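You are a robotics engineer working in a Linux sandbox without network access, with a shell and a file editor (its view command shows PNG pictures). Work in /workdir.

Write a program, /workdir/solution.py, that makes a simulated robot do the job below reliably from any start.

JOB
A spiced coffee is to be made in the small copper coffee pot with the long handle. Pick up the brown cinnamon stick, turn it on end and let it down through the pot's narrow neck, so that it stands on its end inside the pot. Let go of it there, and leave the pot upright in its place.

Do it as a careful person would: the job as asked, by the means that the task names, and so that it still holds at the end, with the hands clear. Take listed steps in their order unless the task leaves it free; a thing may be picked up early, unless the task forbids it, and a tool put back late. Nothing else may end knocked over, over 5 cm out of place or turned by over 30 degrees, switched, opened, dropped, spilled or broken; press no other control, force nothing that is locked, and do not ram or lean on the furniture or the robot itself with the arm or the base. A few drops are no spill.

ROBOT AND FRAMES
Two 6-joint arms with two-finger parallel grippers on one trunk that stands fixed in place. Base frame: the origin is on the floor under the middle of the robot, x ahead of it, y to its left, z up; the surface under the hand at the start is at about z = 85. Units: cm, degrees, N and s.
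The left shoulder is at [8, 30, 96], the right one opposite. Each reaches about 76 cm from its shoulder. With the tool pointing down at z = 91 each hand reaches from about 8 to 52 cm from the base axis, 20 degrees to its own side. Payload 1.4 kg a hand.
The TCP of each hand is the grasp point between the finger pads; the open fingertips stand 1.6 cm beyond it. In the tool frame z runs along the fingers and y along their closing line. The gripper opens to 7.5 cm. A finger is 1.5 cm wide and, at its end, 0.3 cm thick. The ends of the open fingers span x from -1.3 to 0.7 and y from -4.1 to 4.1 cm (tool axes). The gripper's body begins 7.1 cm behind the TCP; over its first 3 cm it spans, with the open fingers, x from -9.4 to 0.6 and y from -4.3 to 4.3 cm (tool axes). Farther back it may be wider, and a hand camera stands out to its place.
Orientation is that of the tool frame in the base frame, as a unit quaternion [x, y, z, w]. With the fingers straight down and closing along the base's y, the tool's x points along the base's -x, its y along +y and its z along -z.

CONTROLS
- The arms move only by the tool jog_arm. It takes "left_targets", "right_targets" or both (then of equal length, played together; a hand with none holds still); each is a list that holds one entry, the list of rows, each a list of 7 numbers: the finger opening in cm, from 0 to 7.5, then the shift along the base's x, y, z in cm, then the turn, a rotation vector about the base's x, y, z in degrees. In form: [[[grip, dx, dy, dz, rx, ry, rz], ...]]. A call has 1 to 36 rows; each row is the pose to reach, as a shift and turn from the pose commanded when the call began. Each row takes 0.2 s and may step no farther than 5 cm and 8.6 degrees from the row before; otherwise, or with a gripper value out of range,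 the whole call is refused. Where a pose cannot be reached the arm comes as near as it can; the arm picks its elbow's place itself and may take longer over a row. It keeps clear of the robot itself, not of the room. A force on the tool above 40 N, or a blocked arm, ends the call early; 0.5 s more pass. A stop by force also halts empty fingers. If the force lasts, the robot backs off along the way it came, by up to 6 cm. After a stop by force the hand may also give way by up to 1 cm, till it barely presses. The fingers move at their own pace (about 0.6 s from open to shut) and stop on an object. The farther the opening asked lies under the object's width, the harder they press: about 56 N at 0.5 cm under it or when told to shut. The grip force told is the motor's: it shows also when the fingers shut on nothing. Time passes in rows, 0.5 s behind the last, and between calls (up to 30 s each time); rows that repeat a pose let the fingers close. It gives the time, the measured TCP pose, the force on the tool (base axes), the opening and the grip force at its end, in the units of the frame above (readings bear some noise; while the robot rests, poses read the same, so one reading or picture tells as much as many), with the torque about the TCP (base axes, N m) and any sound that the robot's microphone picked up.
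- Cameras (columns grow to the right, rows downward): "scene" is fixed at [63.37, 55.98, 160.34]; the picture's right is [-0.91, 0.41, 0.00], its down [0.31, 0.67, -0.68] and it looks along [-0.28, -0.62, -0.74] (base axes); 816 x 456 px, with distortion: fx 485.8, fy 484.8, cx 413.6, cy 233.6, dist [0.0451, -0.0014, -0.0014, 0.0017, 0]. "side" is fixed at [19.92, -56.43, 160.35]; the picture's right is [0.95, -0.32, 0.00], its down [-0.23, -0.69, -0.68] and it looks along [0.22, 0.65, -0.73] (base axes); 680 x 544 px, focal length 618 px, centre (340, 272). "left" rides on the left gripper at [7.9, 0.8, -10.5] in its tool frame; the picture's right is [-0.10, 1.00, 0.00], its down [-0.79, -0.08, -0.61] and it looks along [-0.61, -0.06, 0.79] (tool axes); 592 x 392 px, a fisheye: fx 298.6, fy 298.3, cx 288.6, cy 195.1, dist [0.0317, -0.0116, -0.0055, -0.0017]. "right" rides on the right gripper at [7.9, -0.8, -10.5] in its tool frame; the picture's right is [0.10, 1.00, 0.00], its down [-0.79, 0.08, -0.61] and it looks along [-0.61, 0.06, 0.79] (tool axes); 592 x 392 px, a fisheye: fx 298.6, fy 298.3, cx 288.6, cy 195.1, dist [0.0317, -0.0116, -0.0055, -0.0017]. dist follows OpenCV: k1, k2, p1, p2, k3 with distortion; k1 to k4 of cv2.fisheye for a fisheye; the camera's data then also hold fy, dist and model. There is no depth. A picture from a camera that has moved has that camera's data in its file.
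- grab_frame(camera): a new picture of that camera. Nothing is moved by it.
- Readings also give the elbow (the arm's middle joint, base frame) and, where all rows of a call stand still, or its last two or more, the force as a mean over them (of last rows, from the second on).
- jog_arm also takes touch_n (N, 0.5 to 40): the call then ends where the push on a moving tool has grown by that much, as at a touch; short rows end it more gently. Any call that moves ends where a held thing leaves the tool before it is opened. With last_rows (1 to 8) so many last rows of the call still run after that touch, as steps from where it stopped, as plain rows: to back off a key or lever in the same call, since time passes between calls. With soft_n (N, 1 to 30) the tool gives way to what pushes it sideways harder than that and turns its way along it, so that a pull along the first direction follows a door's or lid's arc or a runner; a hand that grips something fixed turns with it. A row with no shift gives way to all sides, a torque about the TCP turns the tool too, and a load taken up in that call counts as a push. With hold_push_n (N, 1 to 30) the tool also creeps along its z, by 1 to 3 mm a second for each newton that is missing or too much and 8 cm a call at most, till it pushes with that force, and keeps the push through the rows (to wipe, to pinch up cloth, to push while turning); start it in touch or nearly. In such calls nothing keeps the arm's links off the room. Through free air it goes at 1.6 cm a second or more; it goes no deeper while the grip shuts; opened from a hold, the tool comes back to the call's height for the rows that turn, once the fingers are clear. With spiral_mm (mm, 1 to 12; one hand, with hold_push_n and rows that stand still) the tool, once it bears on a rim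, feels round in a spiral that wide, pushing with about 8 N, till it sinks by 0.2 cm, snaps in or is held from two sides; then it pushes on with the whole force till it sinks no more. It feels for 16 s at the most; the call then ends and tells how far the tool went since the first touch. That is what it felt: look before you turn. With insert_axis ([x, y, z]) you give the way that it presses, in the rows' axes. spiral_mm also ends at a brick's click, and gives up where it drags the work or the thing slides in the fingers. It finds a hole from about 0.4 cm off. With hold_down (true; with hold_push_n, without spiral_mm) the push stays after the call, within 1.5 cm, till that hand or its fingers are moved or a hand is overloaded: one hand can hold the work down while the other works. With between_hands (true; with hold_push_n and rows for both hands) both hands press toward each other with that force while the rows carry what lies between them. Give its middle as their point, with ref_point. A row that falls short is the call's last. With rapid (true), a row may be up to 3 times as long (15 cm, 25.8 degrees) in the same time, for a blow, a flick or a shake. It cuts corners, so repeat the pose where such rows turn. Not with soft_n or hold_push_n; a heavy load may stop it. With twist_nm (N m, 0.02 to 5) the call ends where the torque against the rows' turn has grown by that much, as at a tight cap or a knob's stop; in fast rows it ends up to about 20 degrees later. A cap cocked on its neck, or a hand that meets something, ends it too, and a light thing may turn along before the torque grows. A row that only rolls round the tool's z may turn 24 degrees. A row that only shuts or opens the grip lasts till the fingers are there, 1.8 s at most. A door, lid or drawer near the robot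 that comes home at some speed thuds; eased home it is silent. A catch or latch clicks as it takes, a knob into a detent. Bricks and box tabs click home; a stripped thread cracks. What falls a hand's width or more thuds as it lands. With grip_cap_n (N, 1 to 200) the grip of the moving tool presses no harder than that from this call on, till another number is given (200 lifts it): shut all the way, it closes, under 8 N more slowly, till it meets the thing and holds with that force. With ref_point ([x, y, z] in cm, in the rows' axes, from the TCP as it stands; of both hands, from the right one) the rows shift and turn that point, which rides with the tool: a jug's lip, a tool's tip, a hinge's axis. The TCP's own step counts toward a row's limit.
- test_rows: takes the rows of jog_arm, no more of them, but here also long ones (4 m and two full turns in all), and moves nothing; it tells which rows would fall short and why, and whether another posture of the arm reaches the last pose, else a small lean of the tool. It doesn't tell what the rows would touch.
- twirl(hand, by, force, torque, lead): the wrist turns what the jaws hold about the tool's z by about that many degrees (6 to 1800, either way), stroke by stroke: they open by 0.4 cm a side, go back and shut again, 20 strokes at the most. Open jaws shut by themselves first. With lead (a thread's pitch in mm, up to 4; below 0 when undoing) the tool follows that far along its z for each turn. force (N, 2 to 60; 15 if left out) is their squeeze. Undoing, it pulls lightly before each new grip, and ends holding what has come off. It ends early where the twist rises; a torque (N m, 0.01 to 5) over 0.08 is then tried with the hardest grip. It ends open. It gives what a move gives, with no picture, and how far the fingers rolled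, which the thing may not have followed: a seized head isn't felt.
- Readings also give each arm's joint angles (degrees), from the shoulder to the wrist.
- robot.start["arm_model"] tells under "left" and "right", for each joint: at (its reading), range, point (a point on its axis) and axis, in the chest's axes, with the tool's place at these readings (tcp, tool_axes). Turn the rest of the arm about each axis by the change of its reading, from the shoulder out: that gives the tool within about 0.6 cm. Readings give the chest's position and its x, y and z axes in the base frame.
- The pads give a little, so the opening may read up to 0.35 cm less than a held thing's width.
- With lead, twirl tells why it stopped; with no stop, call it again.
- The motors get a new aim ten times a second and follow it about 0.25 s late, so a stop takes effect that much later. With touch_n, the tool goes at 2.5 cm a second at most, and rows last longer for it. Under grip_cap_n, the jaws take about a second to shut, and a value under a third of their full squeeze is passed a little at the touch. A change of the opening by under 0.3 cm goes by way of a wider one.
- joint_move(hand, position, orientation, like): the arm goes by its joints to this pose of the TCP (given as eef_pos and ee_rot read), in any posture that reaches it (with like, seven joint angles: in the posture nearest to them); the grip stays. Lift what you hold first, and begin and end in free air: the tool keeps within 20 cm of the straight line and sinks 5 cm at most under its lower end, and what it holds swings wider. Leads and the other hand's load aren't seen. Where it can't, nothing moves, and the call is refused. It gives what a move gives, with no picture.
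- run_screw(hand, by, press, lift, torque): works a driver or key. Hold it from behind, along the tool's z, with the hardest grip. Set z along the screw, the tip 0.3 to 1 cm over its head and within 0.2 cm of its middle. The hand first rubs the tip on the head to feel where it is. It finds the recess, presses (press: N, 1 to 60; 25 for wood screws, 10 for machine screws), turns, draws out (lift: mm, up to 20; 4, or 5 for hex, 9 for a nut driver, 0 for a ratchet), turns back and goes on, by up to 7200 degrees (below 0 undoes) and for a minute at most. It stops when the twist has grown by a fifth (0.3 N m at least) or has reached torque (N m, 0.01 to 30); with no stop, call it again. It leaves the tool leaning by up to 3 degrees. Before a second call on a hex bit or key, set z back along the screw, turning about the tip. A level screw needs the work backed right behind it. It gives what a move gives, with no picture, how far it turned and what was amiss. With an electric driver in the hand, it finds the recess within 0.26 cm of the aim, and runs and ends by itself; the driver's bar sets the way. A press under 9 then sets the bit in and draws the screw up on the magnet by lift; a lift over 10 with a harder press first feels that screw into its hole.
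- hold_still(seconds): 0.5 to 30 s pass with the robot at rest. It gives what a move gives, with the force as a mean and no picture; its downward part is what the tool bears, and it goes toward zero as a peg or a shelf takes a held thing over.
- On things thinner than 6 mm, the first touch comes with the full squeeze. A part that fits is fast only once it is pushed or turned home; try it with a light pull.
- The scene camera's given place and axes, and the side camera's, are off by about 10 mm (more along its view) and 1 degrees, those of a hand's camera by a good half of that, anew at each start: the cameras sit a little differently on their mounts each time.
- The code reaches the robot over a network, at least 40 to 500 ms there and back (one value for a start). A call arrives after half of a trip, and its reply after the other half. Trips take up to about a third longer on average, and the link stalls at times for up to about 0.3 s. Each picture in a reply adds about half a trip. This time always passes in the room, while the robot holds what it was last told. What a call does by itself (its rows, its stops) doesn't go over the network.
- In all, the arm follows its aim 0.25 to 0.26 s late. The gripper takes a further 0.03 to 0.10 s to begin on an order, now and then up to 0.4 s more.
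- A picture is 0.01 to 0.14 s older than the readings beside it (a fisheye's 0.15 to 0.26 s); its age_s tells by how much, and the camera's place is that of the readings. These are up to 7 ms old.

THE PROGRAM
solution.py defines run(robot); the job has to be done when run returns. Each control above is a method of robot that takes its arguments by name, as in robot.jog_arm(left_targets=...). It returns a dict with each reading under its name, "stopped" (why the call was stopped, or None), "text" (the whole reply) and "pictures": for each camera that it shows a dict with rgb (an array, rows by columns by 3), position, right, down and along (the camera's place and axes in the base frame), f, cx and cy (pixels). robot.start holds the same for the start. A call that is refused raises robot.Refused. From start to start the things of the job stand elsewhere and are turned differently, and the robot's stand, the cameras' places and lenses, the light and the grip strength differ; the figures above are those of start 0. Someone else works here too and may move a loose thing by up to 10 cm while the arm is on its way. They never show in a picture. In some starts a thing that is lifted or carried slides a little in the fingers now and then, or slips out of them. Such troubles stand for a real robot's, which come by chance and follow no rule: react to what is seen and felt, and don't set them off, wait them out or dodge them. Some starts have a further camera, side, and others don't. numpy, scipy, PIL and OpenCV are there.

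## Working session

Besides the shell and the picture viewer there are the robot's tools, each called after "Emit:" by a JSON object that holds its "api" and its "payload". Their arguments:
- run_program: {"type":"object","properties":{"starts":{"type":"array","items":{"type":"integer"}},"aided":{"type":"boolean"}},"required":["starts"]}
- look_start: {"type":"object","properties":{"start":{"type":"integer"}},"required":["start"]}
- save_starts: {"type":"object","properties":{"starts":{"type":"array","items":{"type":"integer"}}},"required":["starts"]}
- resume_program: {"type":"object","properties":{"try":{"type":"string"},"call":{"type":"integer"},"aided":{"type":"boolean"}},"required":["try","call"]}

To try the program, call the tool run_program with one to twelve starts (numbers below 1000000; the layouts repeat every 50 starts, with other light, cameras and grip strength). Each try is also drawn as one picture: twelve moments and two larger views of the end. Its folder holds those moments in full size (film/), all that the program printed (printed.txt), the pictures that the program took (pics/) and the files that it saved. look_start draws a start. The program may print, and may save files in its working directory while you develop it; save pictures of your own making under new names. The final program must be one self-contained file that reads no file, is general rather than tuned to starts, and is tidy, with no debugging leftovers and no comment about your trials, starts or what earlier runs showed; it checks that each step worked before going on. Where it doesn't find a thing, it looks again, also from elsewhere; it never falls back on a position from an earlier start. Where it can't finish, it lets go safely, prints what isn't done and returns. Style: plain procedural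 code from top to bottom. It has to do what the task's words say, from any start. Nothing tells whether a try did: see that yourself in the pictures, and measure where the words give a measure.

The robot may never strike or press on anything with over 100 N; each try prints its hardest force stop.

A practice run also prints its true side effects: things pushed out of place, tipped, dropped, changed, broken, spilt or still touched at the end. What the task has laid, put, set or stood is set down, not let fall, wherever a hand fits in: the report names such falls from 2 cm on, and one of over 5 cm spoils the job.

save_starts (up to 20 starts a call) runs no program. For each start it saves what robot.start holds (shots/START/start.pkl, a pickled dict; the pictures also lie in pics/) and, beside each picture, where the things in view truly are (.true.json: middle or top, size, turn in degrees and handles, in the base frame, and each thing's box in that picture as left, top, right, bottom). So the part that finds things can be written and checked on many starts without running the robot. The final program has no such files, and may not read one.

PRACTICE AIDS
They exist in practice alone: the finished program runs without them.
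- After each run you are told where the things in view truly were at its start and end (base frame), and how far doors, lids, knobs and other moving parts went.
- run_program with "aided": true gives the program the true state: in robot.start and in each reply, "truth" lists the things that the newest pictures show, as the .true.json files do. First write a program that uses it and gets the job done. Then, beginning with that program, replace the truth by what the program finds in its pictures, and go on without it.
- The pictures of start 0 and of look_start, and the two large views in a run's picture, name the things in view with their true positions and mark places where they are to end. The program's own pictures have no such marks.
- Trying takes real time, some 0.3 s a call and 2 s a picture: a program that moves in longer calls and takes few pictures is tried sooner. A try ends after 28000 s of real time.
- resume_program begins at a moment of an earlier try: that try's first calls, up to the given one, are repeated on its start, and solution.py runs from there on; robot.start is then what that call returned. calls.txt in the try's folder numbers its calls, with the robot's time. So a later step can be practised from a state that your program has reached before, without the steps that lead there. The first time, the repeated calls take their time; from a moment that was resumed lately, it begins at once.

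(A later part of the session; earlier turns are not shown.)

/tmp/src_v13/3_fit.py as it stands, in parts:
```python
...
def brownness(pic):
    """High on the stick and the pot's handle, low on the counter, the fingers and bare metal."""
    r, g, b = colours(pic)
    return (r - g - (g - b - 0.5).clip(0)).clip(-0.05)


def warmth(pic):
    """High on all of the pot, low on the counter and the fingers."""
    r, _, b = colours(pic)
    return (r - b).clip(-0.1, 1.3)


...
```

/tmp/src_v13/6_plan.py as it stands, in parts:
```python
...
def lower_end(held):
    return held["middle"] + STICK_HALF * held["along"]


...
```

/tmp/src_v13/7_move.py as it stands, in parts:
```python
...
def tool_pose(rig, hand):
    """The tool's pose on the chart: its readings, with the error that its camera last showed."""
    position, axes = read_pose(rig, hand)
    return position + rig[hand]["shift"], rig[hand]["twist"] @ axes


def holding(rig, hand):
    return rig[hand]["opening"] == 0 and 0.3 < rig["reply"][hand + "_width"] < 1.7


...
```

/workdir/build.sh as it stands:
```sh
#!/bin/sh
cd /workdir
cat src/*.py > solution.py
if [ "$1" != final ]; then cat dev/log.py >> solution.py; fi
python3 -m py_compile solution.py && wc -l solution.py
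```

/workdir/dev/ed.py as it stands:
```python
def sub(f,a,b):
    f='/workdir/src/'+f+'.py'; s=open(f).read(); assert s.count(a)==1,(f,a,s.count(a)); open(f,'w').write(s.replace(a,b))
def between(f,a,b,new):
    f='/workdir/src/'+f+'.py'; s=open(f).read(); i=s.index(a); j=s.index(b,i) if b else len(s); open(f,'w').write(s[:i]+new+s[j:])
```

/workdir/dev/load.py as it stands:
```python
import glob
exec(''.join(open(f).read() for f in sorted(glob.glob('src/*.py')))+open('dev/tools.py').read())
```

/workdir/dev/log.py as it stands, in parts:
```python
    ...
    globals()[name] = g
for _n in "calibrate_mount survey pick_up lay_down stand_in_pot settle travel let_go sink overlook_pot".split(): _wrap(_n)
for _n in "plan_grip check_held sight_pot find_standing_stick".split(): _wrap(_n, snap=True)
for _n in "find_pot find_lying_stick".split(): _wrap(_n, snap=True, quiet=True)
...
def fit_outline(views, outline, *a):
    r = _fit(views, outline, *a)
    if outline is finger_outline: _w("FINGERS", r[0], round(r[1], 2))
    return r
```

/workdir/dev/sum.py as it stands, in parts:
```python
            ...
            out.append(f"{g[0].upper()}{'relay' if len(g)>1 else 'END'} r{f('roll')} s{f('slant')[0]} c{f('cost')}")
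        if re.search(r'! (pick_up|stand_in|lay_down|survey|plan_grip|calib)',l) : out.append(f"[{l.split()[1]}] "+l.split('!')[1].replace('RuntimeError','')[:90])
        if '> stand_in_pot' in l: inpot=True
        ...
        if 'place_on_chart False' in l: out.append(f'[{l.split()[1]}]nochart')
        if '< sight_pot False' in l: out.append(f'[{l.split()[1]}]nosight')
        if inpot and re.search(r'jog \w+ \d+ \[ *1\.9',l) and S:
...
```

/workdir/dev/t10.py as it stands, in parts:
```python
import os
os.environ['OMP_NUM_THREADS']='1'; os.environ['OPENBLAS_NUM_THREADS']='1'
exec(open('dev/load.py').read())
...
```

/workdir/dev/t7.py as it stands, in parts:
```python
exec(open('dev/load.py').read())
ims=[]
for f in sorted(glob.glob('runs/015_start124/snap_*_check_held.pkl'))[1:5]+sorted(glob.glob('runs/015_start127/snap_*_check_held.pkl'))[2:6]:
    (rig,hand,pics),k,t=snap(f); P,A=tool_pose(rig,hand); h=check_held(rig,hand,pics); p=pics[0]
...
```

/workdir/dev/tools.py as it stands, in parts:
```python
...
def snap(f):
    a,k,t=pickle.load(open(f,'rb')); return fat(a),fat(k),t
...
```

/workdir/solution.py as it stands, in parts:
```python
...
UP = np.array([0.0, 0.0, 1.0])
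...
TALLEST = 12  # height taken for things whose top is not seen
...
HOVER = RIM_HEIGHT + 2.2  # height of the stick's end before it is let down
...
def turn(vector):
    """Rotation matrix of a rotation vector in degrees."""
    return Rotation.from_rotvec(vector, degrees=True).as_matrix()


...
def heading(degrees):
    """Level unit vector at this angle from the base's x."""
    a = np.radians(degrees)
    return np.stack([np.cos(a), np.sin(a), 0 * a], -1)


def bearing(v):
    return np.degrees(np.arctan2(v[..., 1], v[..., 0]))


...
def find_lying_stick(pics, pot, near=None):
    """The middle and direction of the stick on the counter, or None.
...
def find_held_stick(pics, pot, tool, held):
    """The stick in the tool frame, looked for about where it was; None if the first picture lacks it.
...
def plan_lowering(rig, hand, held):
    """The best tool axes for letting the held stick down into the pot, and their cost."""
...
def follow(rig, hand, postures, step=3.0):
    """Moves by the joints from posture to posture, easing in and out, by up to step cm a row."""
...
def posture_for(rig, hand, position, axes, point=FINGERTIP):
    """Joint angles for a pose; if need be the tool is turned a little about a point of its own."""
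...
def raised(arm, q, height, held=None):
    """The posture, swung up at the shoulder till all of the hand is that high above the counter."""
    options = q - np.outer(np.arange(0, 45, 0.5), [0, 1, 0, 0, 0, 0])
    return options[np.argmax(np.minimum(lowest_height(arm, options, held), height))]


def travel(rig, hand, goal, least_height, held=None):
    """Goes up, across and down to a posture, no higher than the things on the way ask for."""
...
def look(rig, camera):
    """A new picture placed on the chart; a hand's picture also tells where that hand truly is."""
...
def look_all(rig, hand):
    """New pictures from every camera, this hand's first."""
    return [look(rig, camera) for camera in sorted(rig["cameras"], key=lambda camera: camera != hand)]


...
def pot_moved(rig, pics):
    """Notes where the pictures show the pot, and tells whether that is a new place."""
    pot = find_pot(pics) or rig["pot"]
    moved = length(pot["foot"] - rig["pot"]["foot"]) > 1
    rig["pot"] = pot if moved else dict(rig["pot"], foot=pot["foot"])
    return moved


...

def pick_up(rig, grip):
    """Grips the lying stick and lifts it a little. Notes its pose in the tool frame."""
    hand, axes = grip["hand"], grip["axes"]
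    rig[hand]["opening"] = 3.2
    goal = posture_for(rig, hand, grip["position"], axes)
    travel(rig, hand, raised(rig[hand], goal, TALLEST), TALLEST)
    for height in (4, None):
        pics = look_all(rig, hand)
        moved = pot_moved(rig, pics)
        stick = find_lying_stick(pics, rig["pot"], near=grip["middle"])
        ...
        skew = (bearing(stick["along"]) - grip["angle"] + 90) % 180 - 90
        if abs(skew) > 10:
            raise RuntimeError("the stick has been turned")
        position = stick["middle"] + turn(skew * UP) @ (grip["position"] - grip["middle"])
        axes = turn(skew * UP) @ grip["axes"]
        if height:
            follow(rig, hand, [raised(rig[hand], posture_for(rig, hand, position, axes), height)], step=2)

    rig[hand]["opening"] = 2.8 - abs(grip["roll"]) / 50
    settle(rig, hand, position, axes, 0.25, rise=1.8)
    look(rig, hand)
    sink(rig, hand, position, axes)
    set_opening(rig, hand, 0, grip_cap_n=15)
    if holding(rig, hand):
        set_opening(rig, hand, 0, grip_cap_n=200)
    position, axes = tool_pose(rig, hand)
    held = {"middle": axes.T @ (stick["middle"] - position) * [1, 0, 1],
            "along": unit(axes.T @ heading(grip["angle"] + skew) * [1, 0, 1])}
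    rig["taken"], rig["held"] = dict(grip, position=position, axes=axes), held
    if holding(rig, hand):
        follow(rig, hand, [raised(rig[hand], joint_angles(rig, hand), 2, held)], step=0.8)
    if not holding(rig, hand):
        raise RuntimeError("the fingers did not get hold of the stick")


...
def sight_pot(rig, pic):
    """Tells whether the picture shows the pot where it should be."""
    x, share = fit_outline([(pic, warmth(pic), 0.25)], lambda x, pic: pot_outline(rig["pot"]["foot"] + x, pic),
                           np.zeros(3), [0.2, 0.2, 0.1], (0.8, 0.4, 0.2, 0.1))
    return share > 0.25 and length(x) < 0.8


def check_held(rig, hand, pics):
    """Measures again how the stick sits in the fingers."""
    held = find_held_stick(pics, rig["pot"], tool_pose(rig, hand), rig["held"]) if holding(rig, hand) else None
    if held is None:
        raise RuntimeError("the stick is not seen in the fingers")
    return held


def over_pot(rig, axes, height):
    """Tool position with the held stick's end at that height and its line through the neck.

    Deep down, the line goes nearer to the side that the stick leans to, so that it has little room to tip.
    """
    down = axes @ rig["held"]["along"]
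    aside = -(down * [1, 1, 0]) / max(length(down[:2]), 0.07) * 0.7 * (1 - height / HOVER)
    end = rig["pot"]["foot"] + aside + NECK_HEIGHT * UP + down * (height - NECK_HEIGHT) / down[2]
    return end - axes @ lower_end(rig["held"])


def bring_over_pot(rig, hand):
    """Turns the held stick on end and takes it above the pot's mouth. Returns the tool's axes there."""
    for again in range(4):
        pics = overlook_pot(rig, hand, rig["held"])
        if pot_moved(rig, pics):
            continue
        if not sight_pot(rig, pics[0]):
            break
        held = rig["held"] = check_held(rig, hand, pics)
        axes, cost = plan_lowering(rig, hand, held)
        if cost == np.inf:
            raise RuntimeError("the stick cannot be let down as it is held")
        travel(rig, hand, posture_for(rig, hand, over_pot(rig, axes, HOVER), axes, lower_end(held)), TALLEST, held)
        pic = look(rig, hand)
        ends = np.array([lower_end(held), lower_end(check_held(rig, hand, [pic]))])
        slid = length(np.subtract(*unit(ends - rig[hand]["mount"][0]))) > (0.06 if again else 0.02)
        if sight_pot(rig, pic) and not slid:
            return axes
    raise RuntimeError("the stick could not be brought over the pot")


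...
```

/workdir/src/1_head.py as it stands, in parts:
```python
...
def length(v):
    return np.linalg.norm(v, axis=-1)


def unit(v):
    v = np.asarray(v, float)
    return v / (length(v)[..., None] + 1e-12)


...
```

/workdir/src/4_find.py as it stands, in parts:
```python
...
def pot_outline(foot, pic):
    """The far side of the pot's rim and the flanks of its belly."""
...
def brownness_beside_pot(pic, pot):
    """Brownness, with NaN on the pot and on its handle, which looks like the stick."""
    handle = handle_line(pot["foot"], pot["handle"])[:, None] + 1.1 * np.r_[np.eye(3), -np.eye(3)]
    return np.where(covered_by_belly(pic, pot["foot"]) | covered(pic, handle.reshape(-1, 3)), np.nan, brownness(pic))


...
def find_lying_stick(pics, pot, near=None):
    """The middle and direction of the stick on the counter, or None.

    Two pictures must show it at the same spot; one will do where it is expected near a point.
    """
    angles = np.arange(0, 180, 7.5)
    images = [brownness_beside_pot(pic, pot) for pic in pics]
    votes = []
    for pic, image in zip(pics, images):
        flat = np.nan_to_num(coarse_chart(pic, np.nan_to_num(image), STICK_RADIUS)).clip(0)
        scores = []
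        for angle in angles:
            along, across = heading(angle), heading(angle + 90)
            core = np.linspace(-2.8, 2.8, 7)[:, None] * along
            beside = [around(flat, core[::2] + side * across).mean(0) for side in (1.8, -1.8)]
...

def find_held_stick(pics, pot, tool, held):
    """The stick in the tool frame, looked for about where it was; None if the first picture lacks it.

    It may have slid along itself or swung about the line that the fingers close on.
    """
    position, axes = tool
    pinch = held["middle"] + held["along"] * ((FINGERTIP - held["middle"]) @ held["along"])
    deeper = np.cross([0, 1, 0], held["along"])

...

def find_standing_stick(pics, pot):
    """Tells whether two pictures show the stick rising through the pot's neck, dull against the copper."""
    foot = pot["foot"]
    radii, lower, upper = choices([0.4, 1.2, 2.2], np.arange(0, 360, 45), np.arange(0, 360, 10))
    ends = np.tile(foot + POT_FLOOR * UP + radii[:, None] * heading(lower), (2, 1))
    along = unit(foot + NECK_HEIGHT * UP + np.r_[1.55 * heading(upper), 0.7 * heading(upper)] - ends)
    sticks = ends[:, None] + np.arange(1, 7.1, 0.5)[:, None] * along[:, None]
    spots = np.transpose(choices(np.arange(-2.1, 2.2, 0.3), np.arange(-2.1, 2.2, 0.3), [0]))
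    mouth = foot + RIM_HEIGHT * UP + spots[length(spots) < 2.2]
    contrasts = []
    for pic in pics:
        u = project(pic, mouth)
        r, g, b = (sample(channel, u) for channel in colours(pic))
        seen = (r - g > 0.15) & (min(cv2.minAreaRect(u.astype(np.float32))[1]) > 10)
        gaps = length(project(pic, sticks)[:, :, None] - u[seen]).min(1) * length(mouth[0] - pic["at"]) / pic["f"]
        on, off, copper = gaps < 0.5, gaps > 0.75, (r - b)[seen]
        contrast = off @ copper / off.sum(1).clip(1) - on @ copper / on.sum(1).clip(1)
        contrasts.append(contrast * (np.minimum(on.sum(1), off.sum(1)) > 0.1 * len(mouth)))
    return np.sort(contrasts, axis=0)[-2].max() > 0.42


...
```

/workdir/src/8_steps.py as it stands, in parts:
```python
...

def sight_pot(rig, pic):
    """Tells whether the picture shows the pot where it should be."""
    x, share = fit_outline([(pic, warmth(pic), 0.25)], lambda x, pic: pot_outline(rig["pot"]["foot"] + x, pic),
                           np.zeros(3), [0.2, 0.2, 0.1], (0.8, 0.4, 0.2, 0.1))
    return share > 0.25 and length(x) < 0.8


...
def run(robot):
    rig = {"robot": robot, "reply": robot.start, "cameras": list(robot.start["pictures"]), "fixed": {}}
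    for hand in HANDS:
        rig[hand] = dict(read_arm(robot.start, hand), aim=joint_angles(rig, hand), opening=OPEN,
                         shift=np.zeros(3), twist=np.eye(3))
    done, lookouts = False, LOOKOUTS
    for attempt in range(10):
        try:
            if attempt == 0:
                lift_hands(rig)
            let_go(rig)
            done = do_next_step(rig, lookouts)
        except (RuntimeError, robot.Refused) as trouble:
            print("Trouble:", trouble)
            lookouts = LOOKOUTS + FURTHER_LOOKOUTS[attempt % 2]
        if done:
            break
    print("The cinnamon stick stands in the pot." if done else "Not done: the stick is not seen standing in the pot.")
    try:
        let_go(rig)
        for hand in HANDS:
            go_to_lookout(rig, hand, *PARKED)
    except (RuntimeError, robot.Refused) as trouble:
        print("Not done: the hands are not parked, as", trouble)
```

View /workdir/pics/a.png

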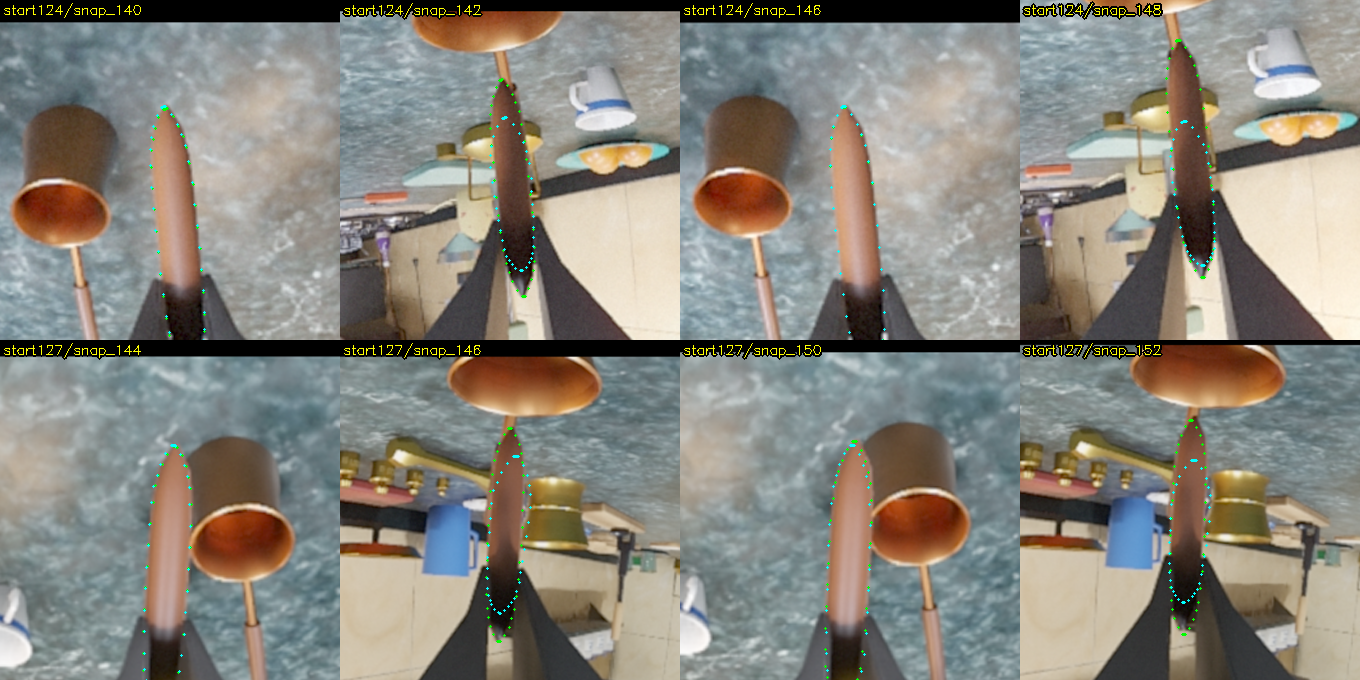

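```bash
cd /workdir && cat > dev/t11.py <<'E'
import os
os.environ['OMP_NUM_THREADS']='1'; os.environ['OPENBLAS_NUM_THREADS']='1'
exec(open('dev/load.py').read())
cv2.setNumThreads(1)
from multiprocessing import Pool
src=open('src/4_find.py').read(); src=src[src.index('def find_held_stick'):src.index('def find_standing')]
exec(src.replace('def find_held_stick','def fh2').replace('images = [brownness_beside_pot(pic, pot) for pic in pics]','images = [brownness(pics[0])] + [brownness_beside_pot(pic, pot) for pic in pics[1:]]'))
def one(f):
    (rig,hand,pics),k,t=snap(f)
    if not holding(rig,hand): return None
    out=[]; P,A=tool_pose(rig,hand); S=t['cinnamon stick']
    for fn,pp in [(find_held_stick,pics),(fh2,pics)]+([(fh2,pics[:1])] if len(pics)>1 else []):
        h=fn(pp,rig['pot'],(P,A),rig['held'])
        if h is None: out.append('None'); continue
        if len(pics)==1: out.append('%.3f'%length(np.subtract(*unit(np.array([lower_end(rig['held']),lower_end(h)])-rig[hand]['mount'][0]))))
        else: out.append('%5.1f'%(abs(np.degrees(np.arcsin((A@h['along'])[2])))-min(S['tilt'],180-S['tilt'])))
    return len(pics)==1,f[5:26].replace('start','').replace('snap_','')+' '+' '.join(out)
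def two(f):
    (rig,pic),k,t=snap(f)
    x, share = fit_outline([(pic, warmth(pic), 0.25)], lambda x, pic: pot_outline(rig["pot"]["foot"] + x, pic), np.zeros(3), [0.2, 0.2, 0.1], (0.8, 0.4, 0.2, 0.1))
    return round(share,2),round(length(x),2),f[5:26]
def files(n):
    return [f for d in sorted(glob.glob('runs/01[3-9]*')) for f in sorted(glob.glob(d+f'/snap_*_{n}.pkl'))[:5]]
with Pool(2) as p:
    R=[r for r in p.map(one,files('check_held')) if r]
    for k in (True,False): print(' | '.join(r[1] for r in R if r[0]==k)); print()
    R=p.map(two,files('sight_pot')); print(len(R),[(float(a),float(b),c) for a,b,c in sorted(R)[:6]],[(float(a),float(b),c) for a,b,c in sorted(R,key=lambda r:-r[1])[:6]])
E
time python3 dev/t11.py
```

```text
013_20/122_ 0.002 0.002 | 013_24/046_ 0.016 0.002 | 013_26/048_ 0.023 0.023 | 013_26/055_ 0.005 0.005 | 013_27/049_ 0.003 0.003 | 013_28/089_ 0.014 0.007 | 013_29/089_ 0.002 0.002 | 013_5/092_c 0.241 0.002 | 013_5/099_c 0.211 0.008 | 014_50/053_ 0.005 0.005 | 014_51/099_ 0.001 0.001 | 014_52/095_ 0.011 0.003 | 014_53/100_ 0.006 0.003 | 014_54/096_ 0.012 0.012 | 014_56/098_ 0.011 0.011 | 014_60/100_ 0.003 0.003 | 014_61/098_ 0.003 0.003 | 014_62/099_ 0.002 0.001 | 014_71/094_ 0.002 0.002 | 014_73/052_ 0.001 0.001 | 014_78/097_ 0.033 0.003 | 014_78/104_ 0.015 0.001 | 015_100/178 0.002 0.002 | 015_115/181 0.003 0.003 | 015_124/142 0.096 0.007 | 015_124/148 0.188 0.066 | 015_126/151 0.003 0.003 | 015_127/146 0.073 0.008

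013_20/120_   0.3   0.3   1.8 | 013_24/044_  -1.2  -1.2   3.6 | 013_26/046_   1.2  -0.0   1.8 | 013_26/053_  -0.9  -0.7   1.8 | 013_27/047_  -2.8  -2.8  -1.2 | 013_28/087_  -0.6  -0.6   4.5 | 013_29/087_  -1.3  -1.3   6.5 | 013_5/090_c  -7.0  -7.0   5.3 | 013_5/097_c  -7.8  -7.8  -8.4 | 013_5/104_c  -3.5  -3.5  -8.0 | 014_50/051_  -0.9  -0.9   6.0 | 014_51/097_   0.1  -0.2   1.7 | 014_52/093_   0.5   0.5  -0.4 | 014_53/098_  -3.0  -3.0   4.7 | 014_54/094_   0.3   0.3   2.4 | 014_56/096_  -0.3  -0.3   0.6 | 014_60/098_  -1.4  -1.4   2.9 | 014_61/096_  -0.3  -0.3   2.8 | 014_62/097_  -3.3  -3.3   2.7 | 014_71/092_  -0.9  -0.9   1.5 | 014_73/050_  -2.8  -2.8   0.3 | 014_78/095_  -0.9  -0.9   6.0 | 014_78/102_  -2.0  -2.0   3.1 | 015_100/176 -22.1 -22.1 -19.9 | 015_115/046  -1.4  -1.4   0.5 | 015_115/179 -21.2 -21.4 -17.1 | 015_124/140 -22.3 -22.3 -16.4 | 015_124/146 -21.8 -21.8 -18.5 | 015_126/046  -0.4  -1.1   0.8 | 015_126/149 -15.1 -15.1 -12.5 | 015_127/047  -0.8  -0.9   1.9 | 015_127/144  -2.8  -2.9   3.7 | 015_127/150  -1.6  -2.1  -0.5

64 [(0.48, 0.1, '015_start115/snap_181'), (0.5, 0.04, '014_start54/snap_096_'), (0.5, 0.05, '014_start61/snap_098_'), (0.5, 0.07, '013_start5/snap_099_s'), (0.5, 0.12, '014_start56/snap_098_'), (0.52, 0.05, '013_start5/snap_092_s')] [(0.6, 0.14, '015_start100/snap_178'), (0.6, 0.13, '014_start51/snap_099_'), (0.6, 0.13, '014_start78/snap_104_'), (0.75, 0.12, '014_start54/snap_094_'), (0.5, 0.12, '014_start56/snap_098_'), (0.57, 0.12, '014_start62/snap_099_')]
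real	0m25.680s
user	0m46.734s
sys	0m0.636s
```

```bash
cd /workdir && python3 - <<'E'
exec(open('dev/ed.py').read())
sub('4_find','''    images = [brownness_beside_pot(pic, pot) for pic in pics]
    guesses''','''    images = [brownness(pics[0])] + [brownness_beside_pot(pic, pot) for pic in pics[1:]]
    guesses''')
between('8_steps','def pick_up','    rig[hand]["opening"] = 2.8 -','''def approach(rig, grip):
    """Brings the open fingers down over the stick, looking on the way. Returns the grip, set on what was seen."""
    hand = grip["hand"]
    rig[hand]["opening"] = 3.2
    for height in (TALLEST, 4):
        goal = raised(rig[hand], posture_for(rig, hand, grip["position"], grip["axes"]), height)
        if height == TALLEST:
            travel(rig, hand, goal, TALLEST)
        else:
            follow(rig, hand, [goal], step=2)
        pics = look_all(rig, hand)
        if pot_moved(rig, pics):
            raise RuntimeError("the pot has been moved")
        stick = find_lying_stick(pics, rig["pot"], near=grip["middle"]) or find_lying_stick(pics, rig["pot"])
        if stick is not None:
            skew = (bearing(stick["along"]) - grip["angle"] + 90) % 180 - 90
            if length(stick["middle"] - grip["middle"]) > 1.5 or abs(skew) > 10:
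                raise RuntimeError("the stick has been moved")
            grip = dict(grip, middle=stick["middle"], angle=grip["angle"] + skew, axes=turn(skew * UP) @ grip["axes"],
                        position=stick["middle"] + turn(skew * UP) @ (grip["position"] - grip["middle"]))
    return grip


def pick_up(rig, grip):
    """Grips the lying stick and lifts it a little. Notes its pose in the tool frame."""
    hand, position, axes = grip["hand"], grip["position"], grip["axes"]
''')
sub('8_steps','''(stick["middle"] - position) * [1, 0, 1],
            "along": unit(axes.T @ heading(grip["angle"] + skew) * [1, 0, 1])}''','''(grip["middle"] - position) * [1, 0, 1],
            "along": unit(axes.T @ heading(grip["angle"]) * [1, 0, 1])}''')
sub('8_steps','    pick_up(rig, grip)\n','    pick_up(rig, approach(rig, grip))\n')
between('8_steps','def check_held','def over_pot','''def check_held(rig, hand, pics):
    """Measures again how the stick sits in the fingers, and tells how far its end has shifted."""
    before = rig["held"]
    held = find_held_stick(pics, rig["pot"], tool_pose(rig, hand), before) if holding(rig, hand) else None
    if held is None:
        raise RuntimeError("the stick is not seen in the fingers")
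    rig["held"] = held
    return length(lower_end(held) - lower_end(before))


def sight_stick(rig, hand, pic):
    """Tells whether the hand's picture shows the held stick's end where it should be."""
    held, eye = find_held_stick([pic], rig["pot"], tool_pose(rig, hand), rig["held"]), rig[hand]["mount"][0]
    return held is not None and length(unit(lower_end(held) - eye) - unit(lower_end(rig["held"]) - eye)) < 0.02


''')
between('8_steps','        held = rig["held"] = check_held','    raise RuntimeError("the stick could not be brought','''        steady = check_held(rig, hand, pics) < 0.6 and again > 0
        held = rig["held"]
        axes, cost = plan_lowering(rig, hand, held)
        if cost == np.inf:
            raise RuntimeError("the stick cannot be let down as it is held")
        travel(rig, hand, posture_for(rig, hand, over_pot(rig, axes, HOVER), axes, lower_end(held)), TALLEST, held)
        pic = look(rig, hand)
        if holding(rig, hand) and sight_pot(rig, pic) and (steady or sight_stick(rig, hand, pic)):
            return axes
''')
s=open('dev/log.py').read()
s=s.replace('"calibrate_mount survey pick_up','"calibrate_mount survey approach pick_up').replace('check_held sight_pot','check_held sight_pot sight_stick')
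open('dev/log.py','w').write(s)
s=open('dev/sum.py').read()
s=s.replace("(pick_up|","(approach|pick_up|").replace("        if '< sight_pot False'","        if '< sight_stick False' in l: out.append(f'[{l.split()[1]}]nostick')\n        if '< find_lying_stick None' in l and (not out or 'hid' not in out[-1] or l.split()[1] not in out[-1]): out.append(f'[{l.split()[1]}]hid')\n        if '< find_standing_stick False' in l: out.append('nostand')\n        if '< sight_pot False'")
open('dev/sum.py','w').write(s)
E
for s in 100 115 124 126 127; do echo $s; grep -A400 INJECT runs/015_start$s/dbg.txt | grep "TRUE cinn" | head -4 | cut -c1-140;  grep -B40 INJECT runs/015_start$s/dbg.txt | grep "TRUE cinn" | tail -1 | cut -c1-140; done
rm -rf runs/00[3-9]*/pics runs/01[0-2]*/pics runs/015_start12[479]/pics
./build.sh; echo '_INJECT.update(noside=True)' >> solution.py
```

```text
100
  96.5  43        TRUE cinnamon stick {'centre': [50.0, 10.2, 85.5], 'size': [8.0, 1.2, 1.2], 'yaw': -130.0, 'tilt': 63}
 196.9  87    TRUE cinnamon stick {'centre': [50.0, 10.2, 85.5], 'size': [8.0, 1.2, 1.2], 'yaw': -130.0, 'tilt': 62}
 199.3  88    TRUE cinnamon stick {'centre': [50.2, 10.1, 87.1], 'size': [8.0, 1.2, 1.2], 'yaw': -130.0, 'tilt': 64}
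 203.6  89      TRUE cinnamon stick {'centre': [44.5, 10.1, 88.5], 'size': [8.0, 1.2, 1.2], 'yaw': 166.0, 'tilt': 64}
  88.7  42    TRUE cinnamon stick {'centre': [56.2, 21.4, 87.1], 'size': [8.0, 1.2, 1.2], 'yaw': -72.0, 'tilt': 2}
115
 100.1  47      TRUE cinnamon stick {'centre': [61.9, -9.5, 85.5], 'size': [8.0, 1.2, 1.2], 'yaw': -49.0, 'tilt': 117}
 282.3 120    TRUE cinnamon stick {'centre': [62.1, -9.3, 85.5], 'size': [8.0, 1.2, 1.2], 'yaw': -48.0, 'tilt': 116}
 283.9 121    TRUE cinnamon stick {'centre': [62.2, -9.3, 85.5], 'size': [8.0, 1.2, 1.2], 'yaw': -48.0, 'tilt': 117}
 286.7 122    TRUE cinnamon stick {'centre': [62.4, -9.2, 87.0], 'size': [8.0, 1.2, 1.2], 'yaw': -48.0, 'tilt': 118}
  94.5  45      TRUE cinnamon stick {'centre': [44.4, 0.4, 103.4], 'size': [8.0, 1.2, 1.2], 'yaw': 154.0, 'tilt': 66}
124
  89.3  40        TRUE cinnamon stick {'centre': [46.6, 12.9, 85.5], 'size': [8.0, 1.2, 1.2], 'yaw': 119.0, 'tilt': 63}
 185.2  83    TRUE cinnamon stick {'centre': [46.6, 12.8, 85.6], 'size': [8.0, 1.2, 1.2], 'yaw': 119.0, 'tilt': 64}
 189.0  85    TRUE cinnamon stick {'centre': [46.9, 12.7, 86.9], 'size': [8.0, 1.2, 1.2], 'yaw': 119.0, 'tilt': 65}
 191.1  86      TRUE cinnamon stick {'centre': [46.2, 11.8, 88.2], 'size': [8.0, 1.2, 1.2], 'yaw': 98.0, 'tilt': 66}
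  81.5  39    TRUE cinnamon stick {'centre': [55.1, 14.3, 86.7], 'size': [8.0, 1.2, 1.2], 'yaw': 102.0, 'tilt': 2}
126
 100.6  47      TRUE cinnamon stick {'centre': [47.4, -8.1, 85.5], 'size': [8.0, 1.2, 1.2], 'yaw': -16.0, 'tilt': 117}
 200.6  89    TRUE cinnamon stick {'centre': [47.4, -8.0, 85.5], 'size': [8.0, 1.2, 1.2], 'yaw': -16.0, 'tilt': 118}
 204.4  91    TRUE cinnamon stick {'centre': [47.7, -7.9, 87.1], 'size': [8.0, 1.2, 1.2], 'yaw': -16.0, 'tilt': 119}
 210.3  92      TRUE cinnamon stick {'centre': [41.8, 0.0, 89.4], 'size': [8.0, 1.2, 1.2], 'yaw': 82.0, 'tilt': 113}
  94.9  46      TRUE cinnamon stick {'centre': [34.4, -9.2, 101.1], 'size': [8.0, 1.2, 1.2], 'yaw': 7.0, 'tilt': 48}
127
 101.8  48      TRUE cinnamon stick {'centre': [60.2, -5.9, 85.5], 'size': [8.0, 1.2, 1.2], 'yaw': -56.0, 'tilt': 63}
 202.5  91    TRUE cinnamon stick {'centre': [60.3, -5.7, 85.6], 'size': [8.0, 1.2, 1.2], 'yaw': -59.0, 'tilt': 48}
 204.2  92    TRUE cinnamon stick {'centre': [60.3, -5.7, 85.6], 'size': [8.0, 1.2, 1.2], 'yaw': -59.0, 'tilt': 49}
 206.8  93    TRUE cinnamon stick {'centre': [60.4, -5.7, 86.6], 'size': [8.0, 1.2, 1.2], 'yaw': -59.0, 'tilt': 50}
  95.8  44        TRUE cinnamon stick {'centre': [46.9, 4.1, 102.9], 'size': [8.0, 1.2, 1.2], 'yaw': -32.0, 'tilt': 67}
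1259 solution.py
```

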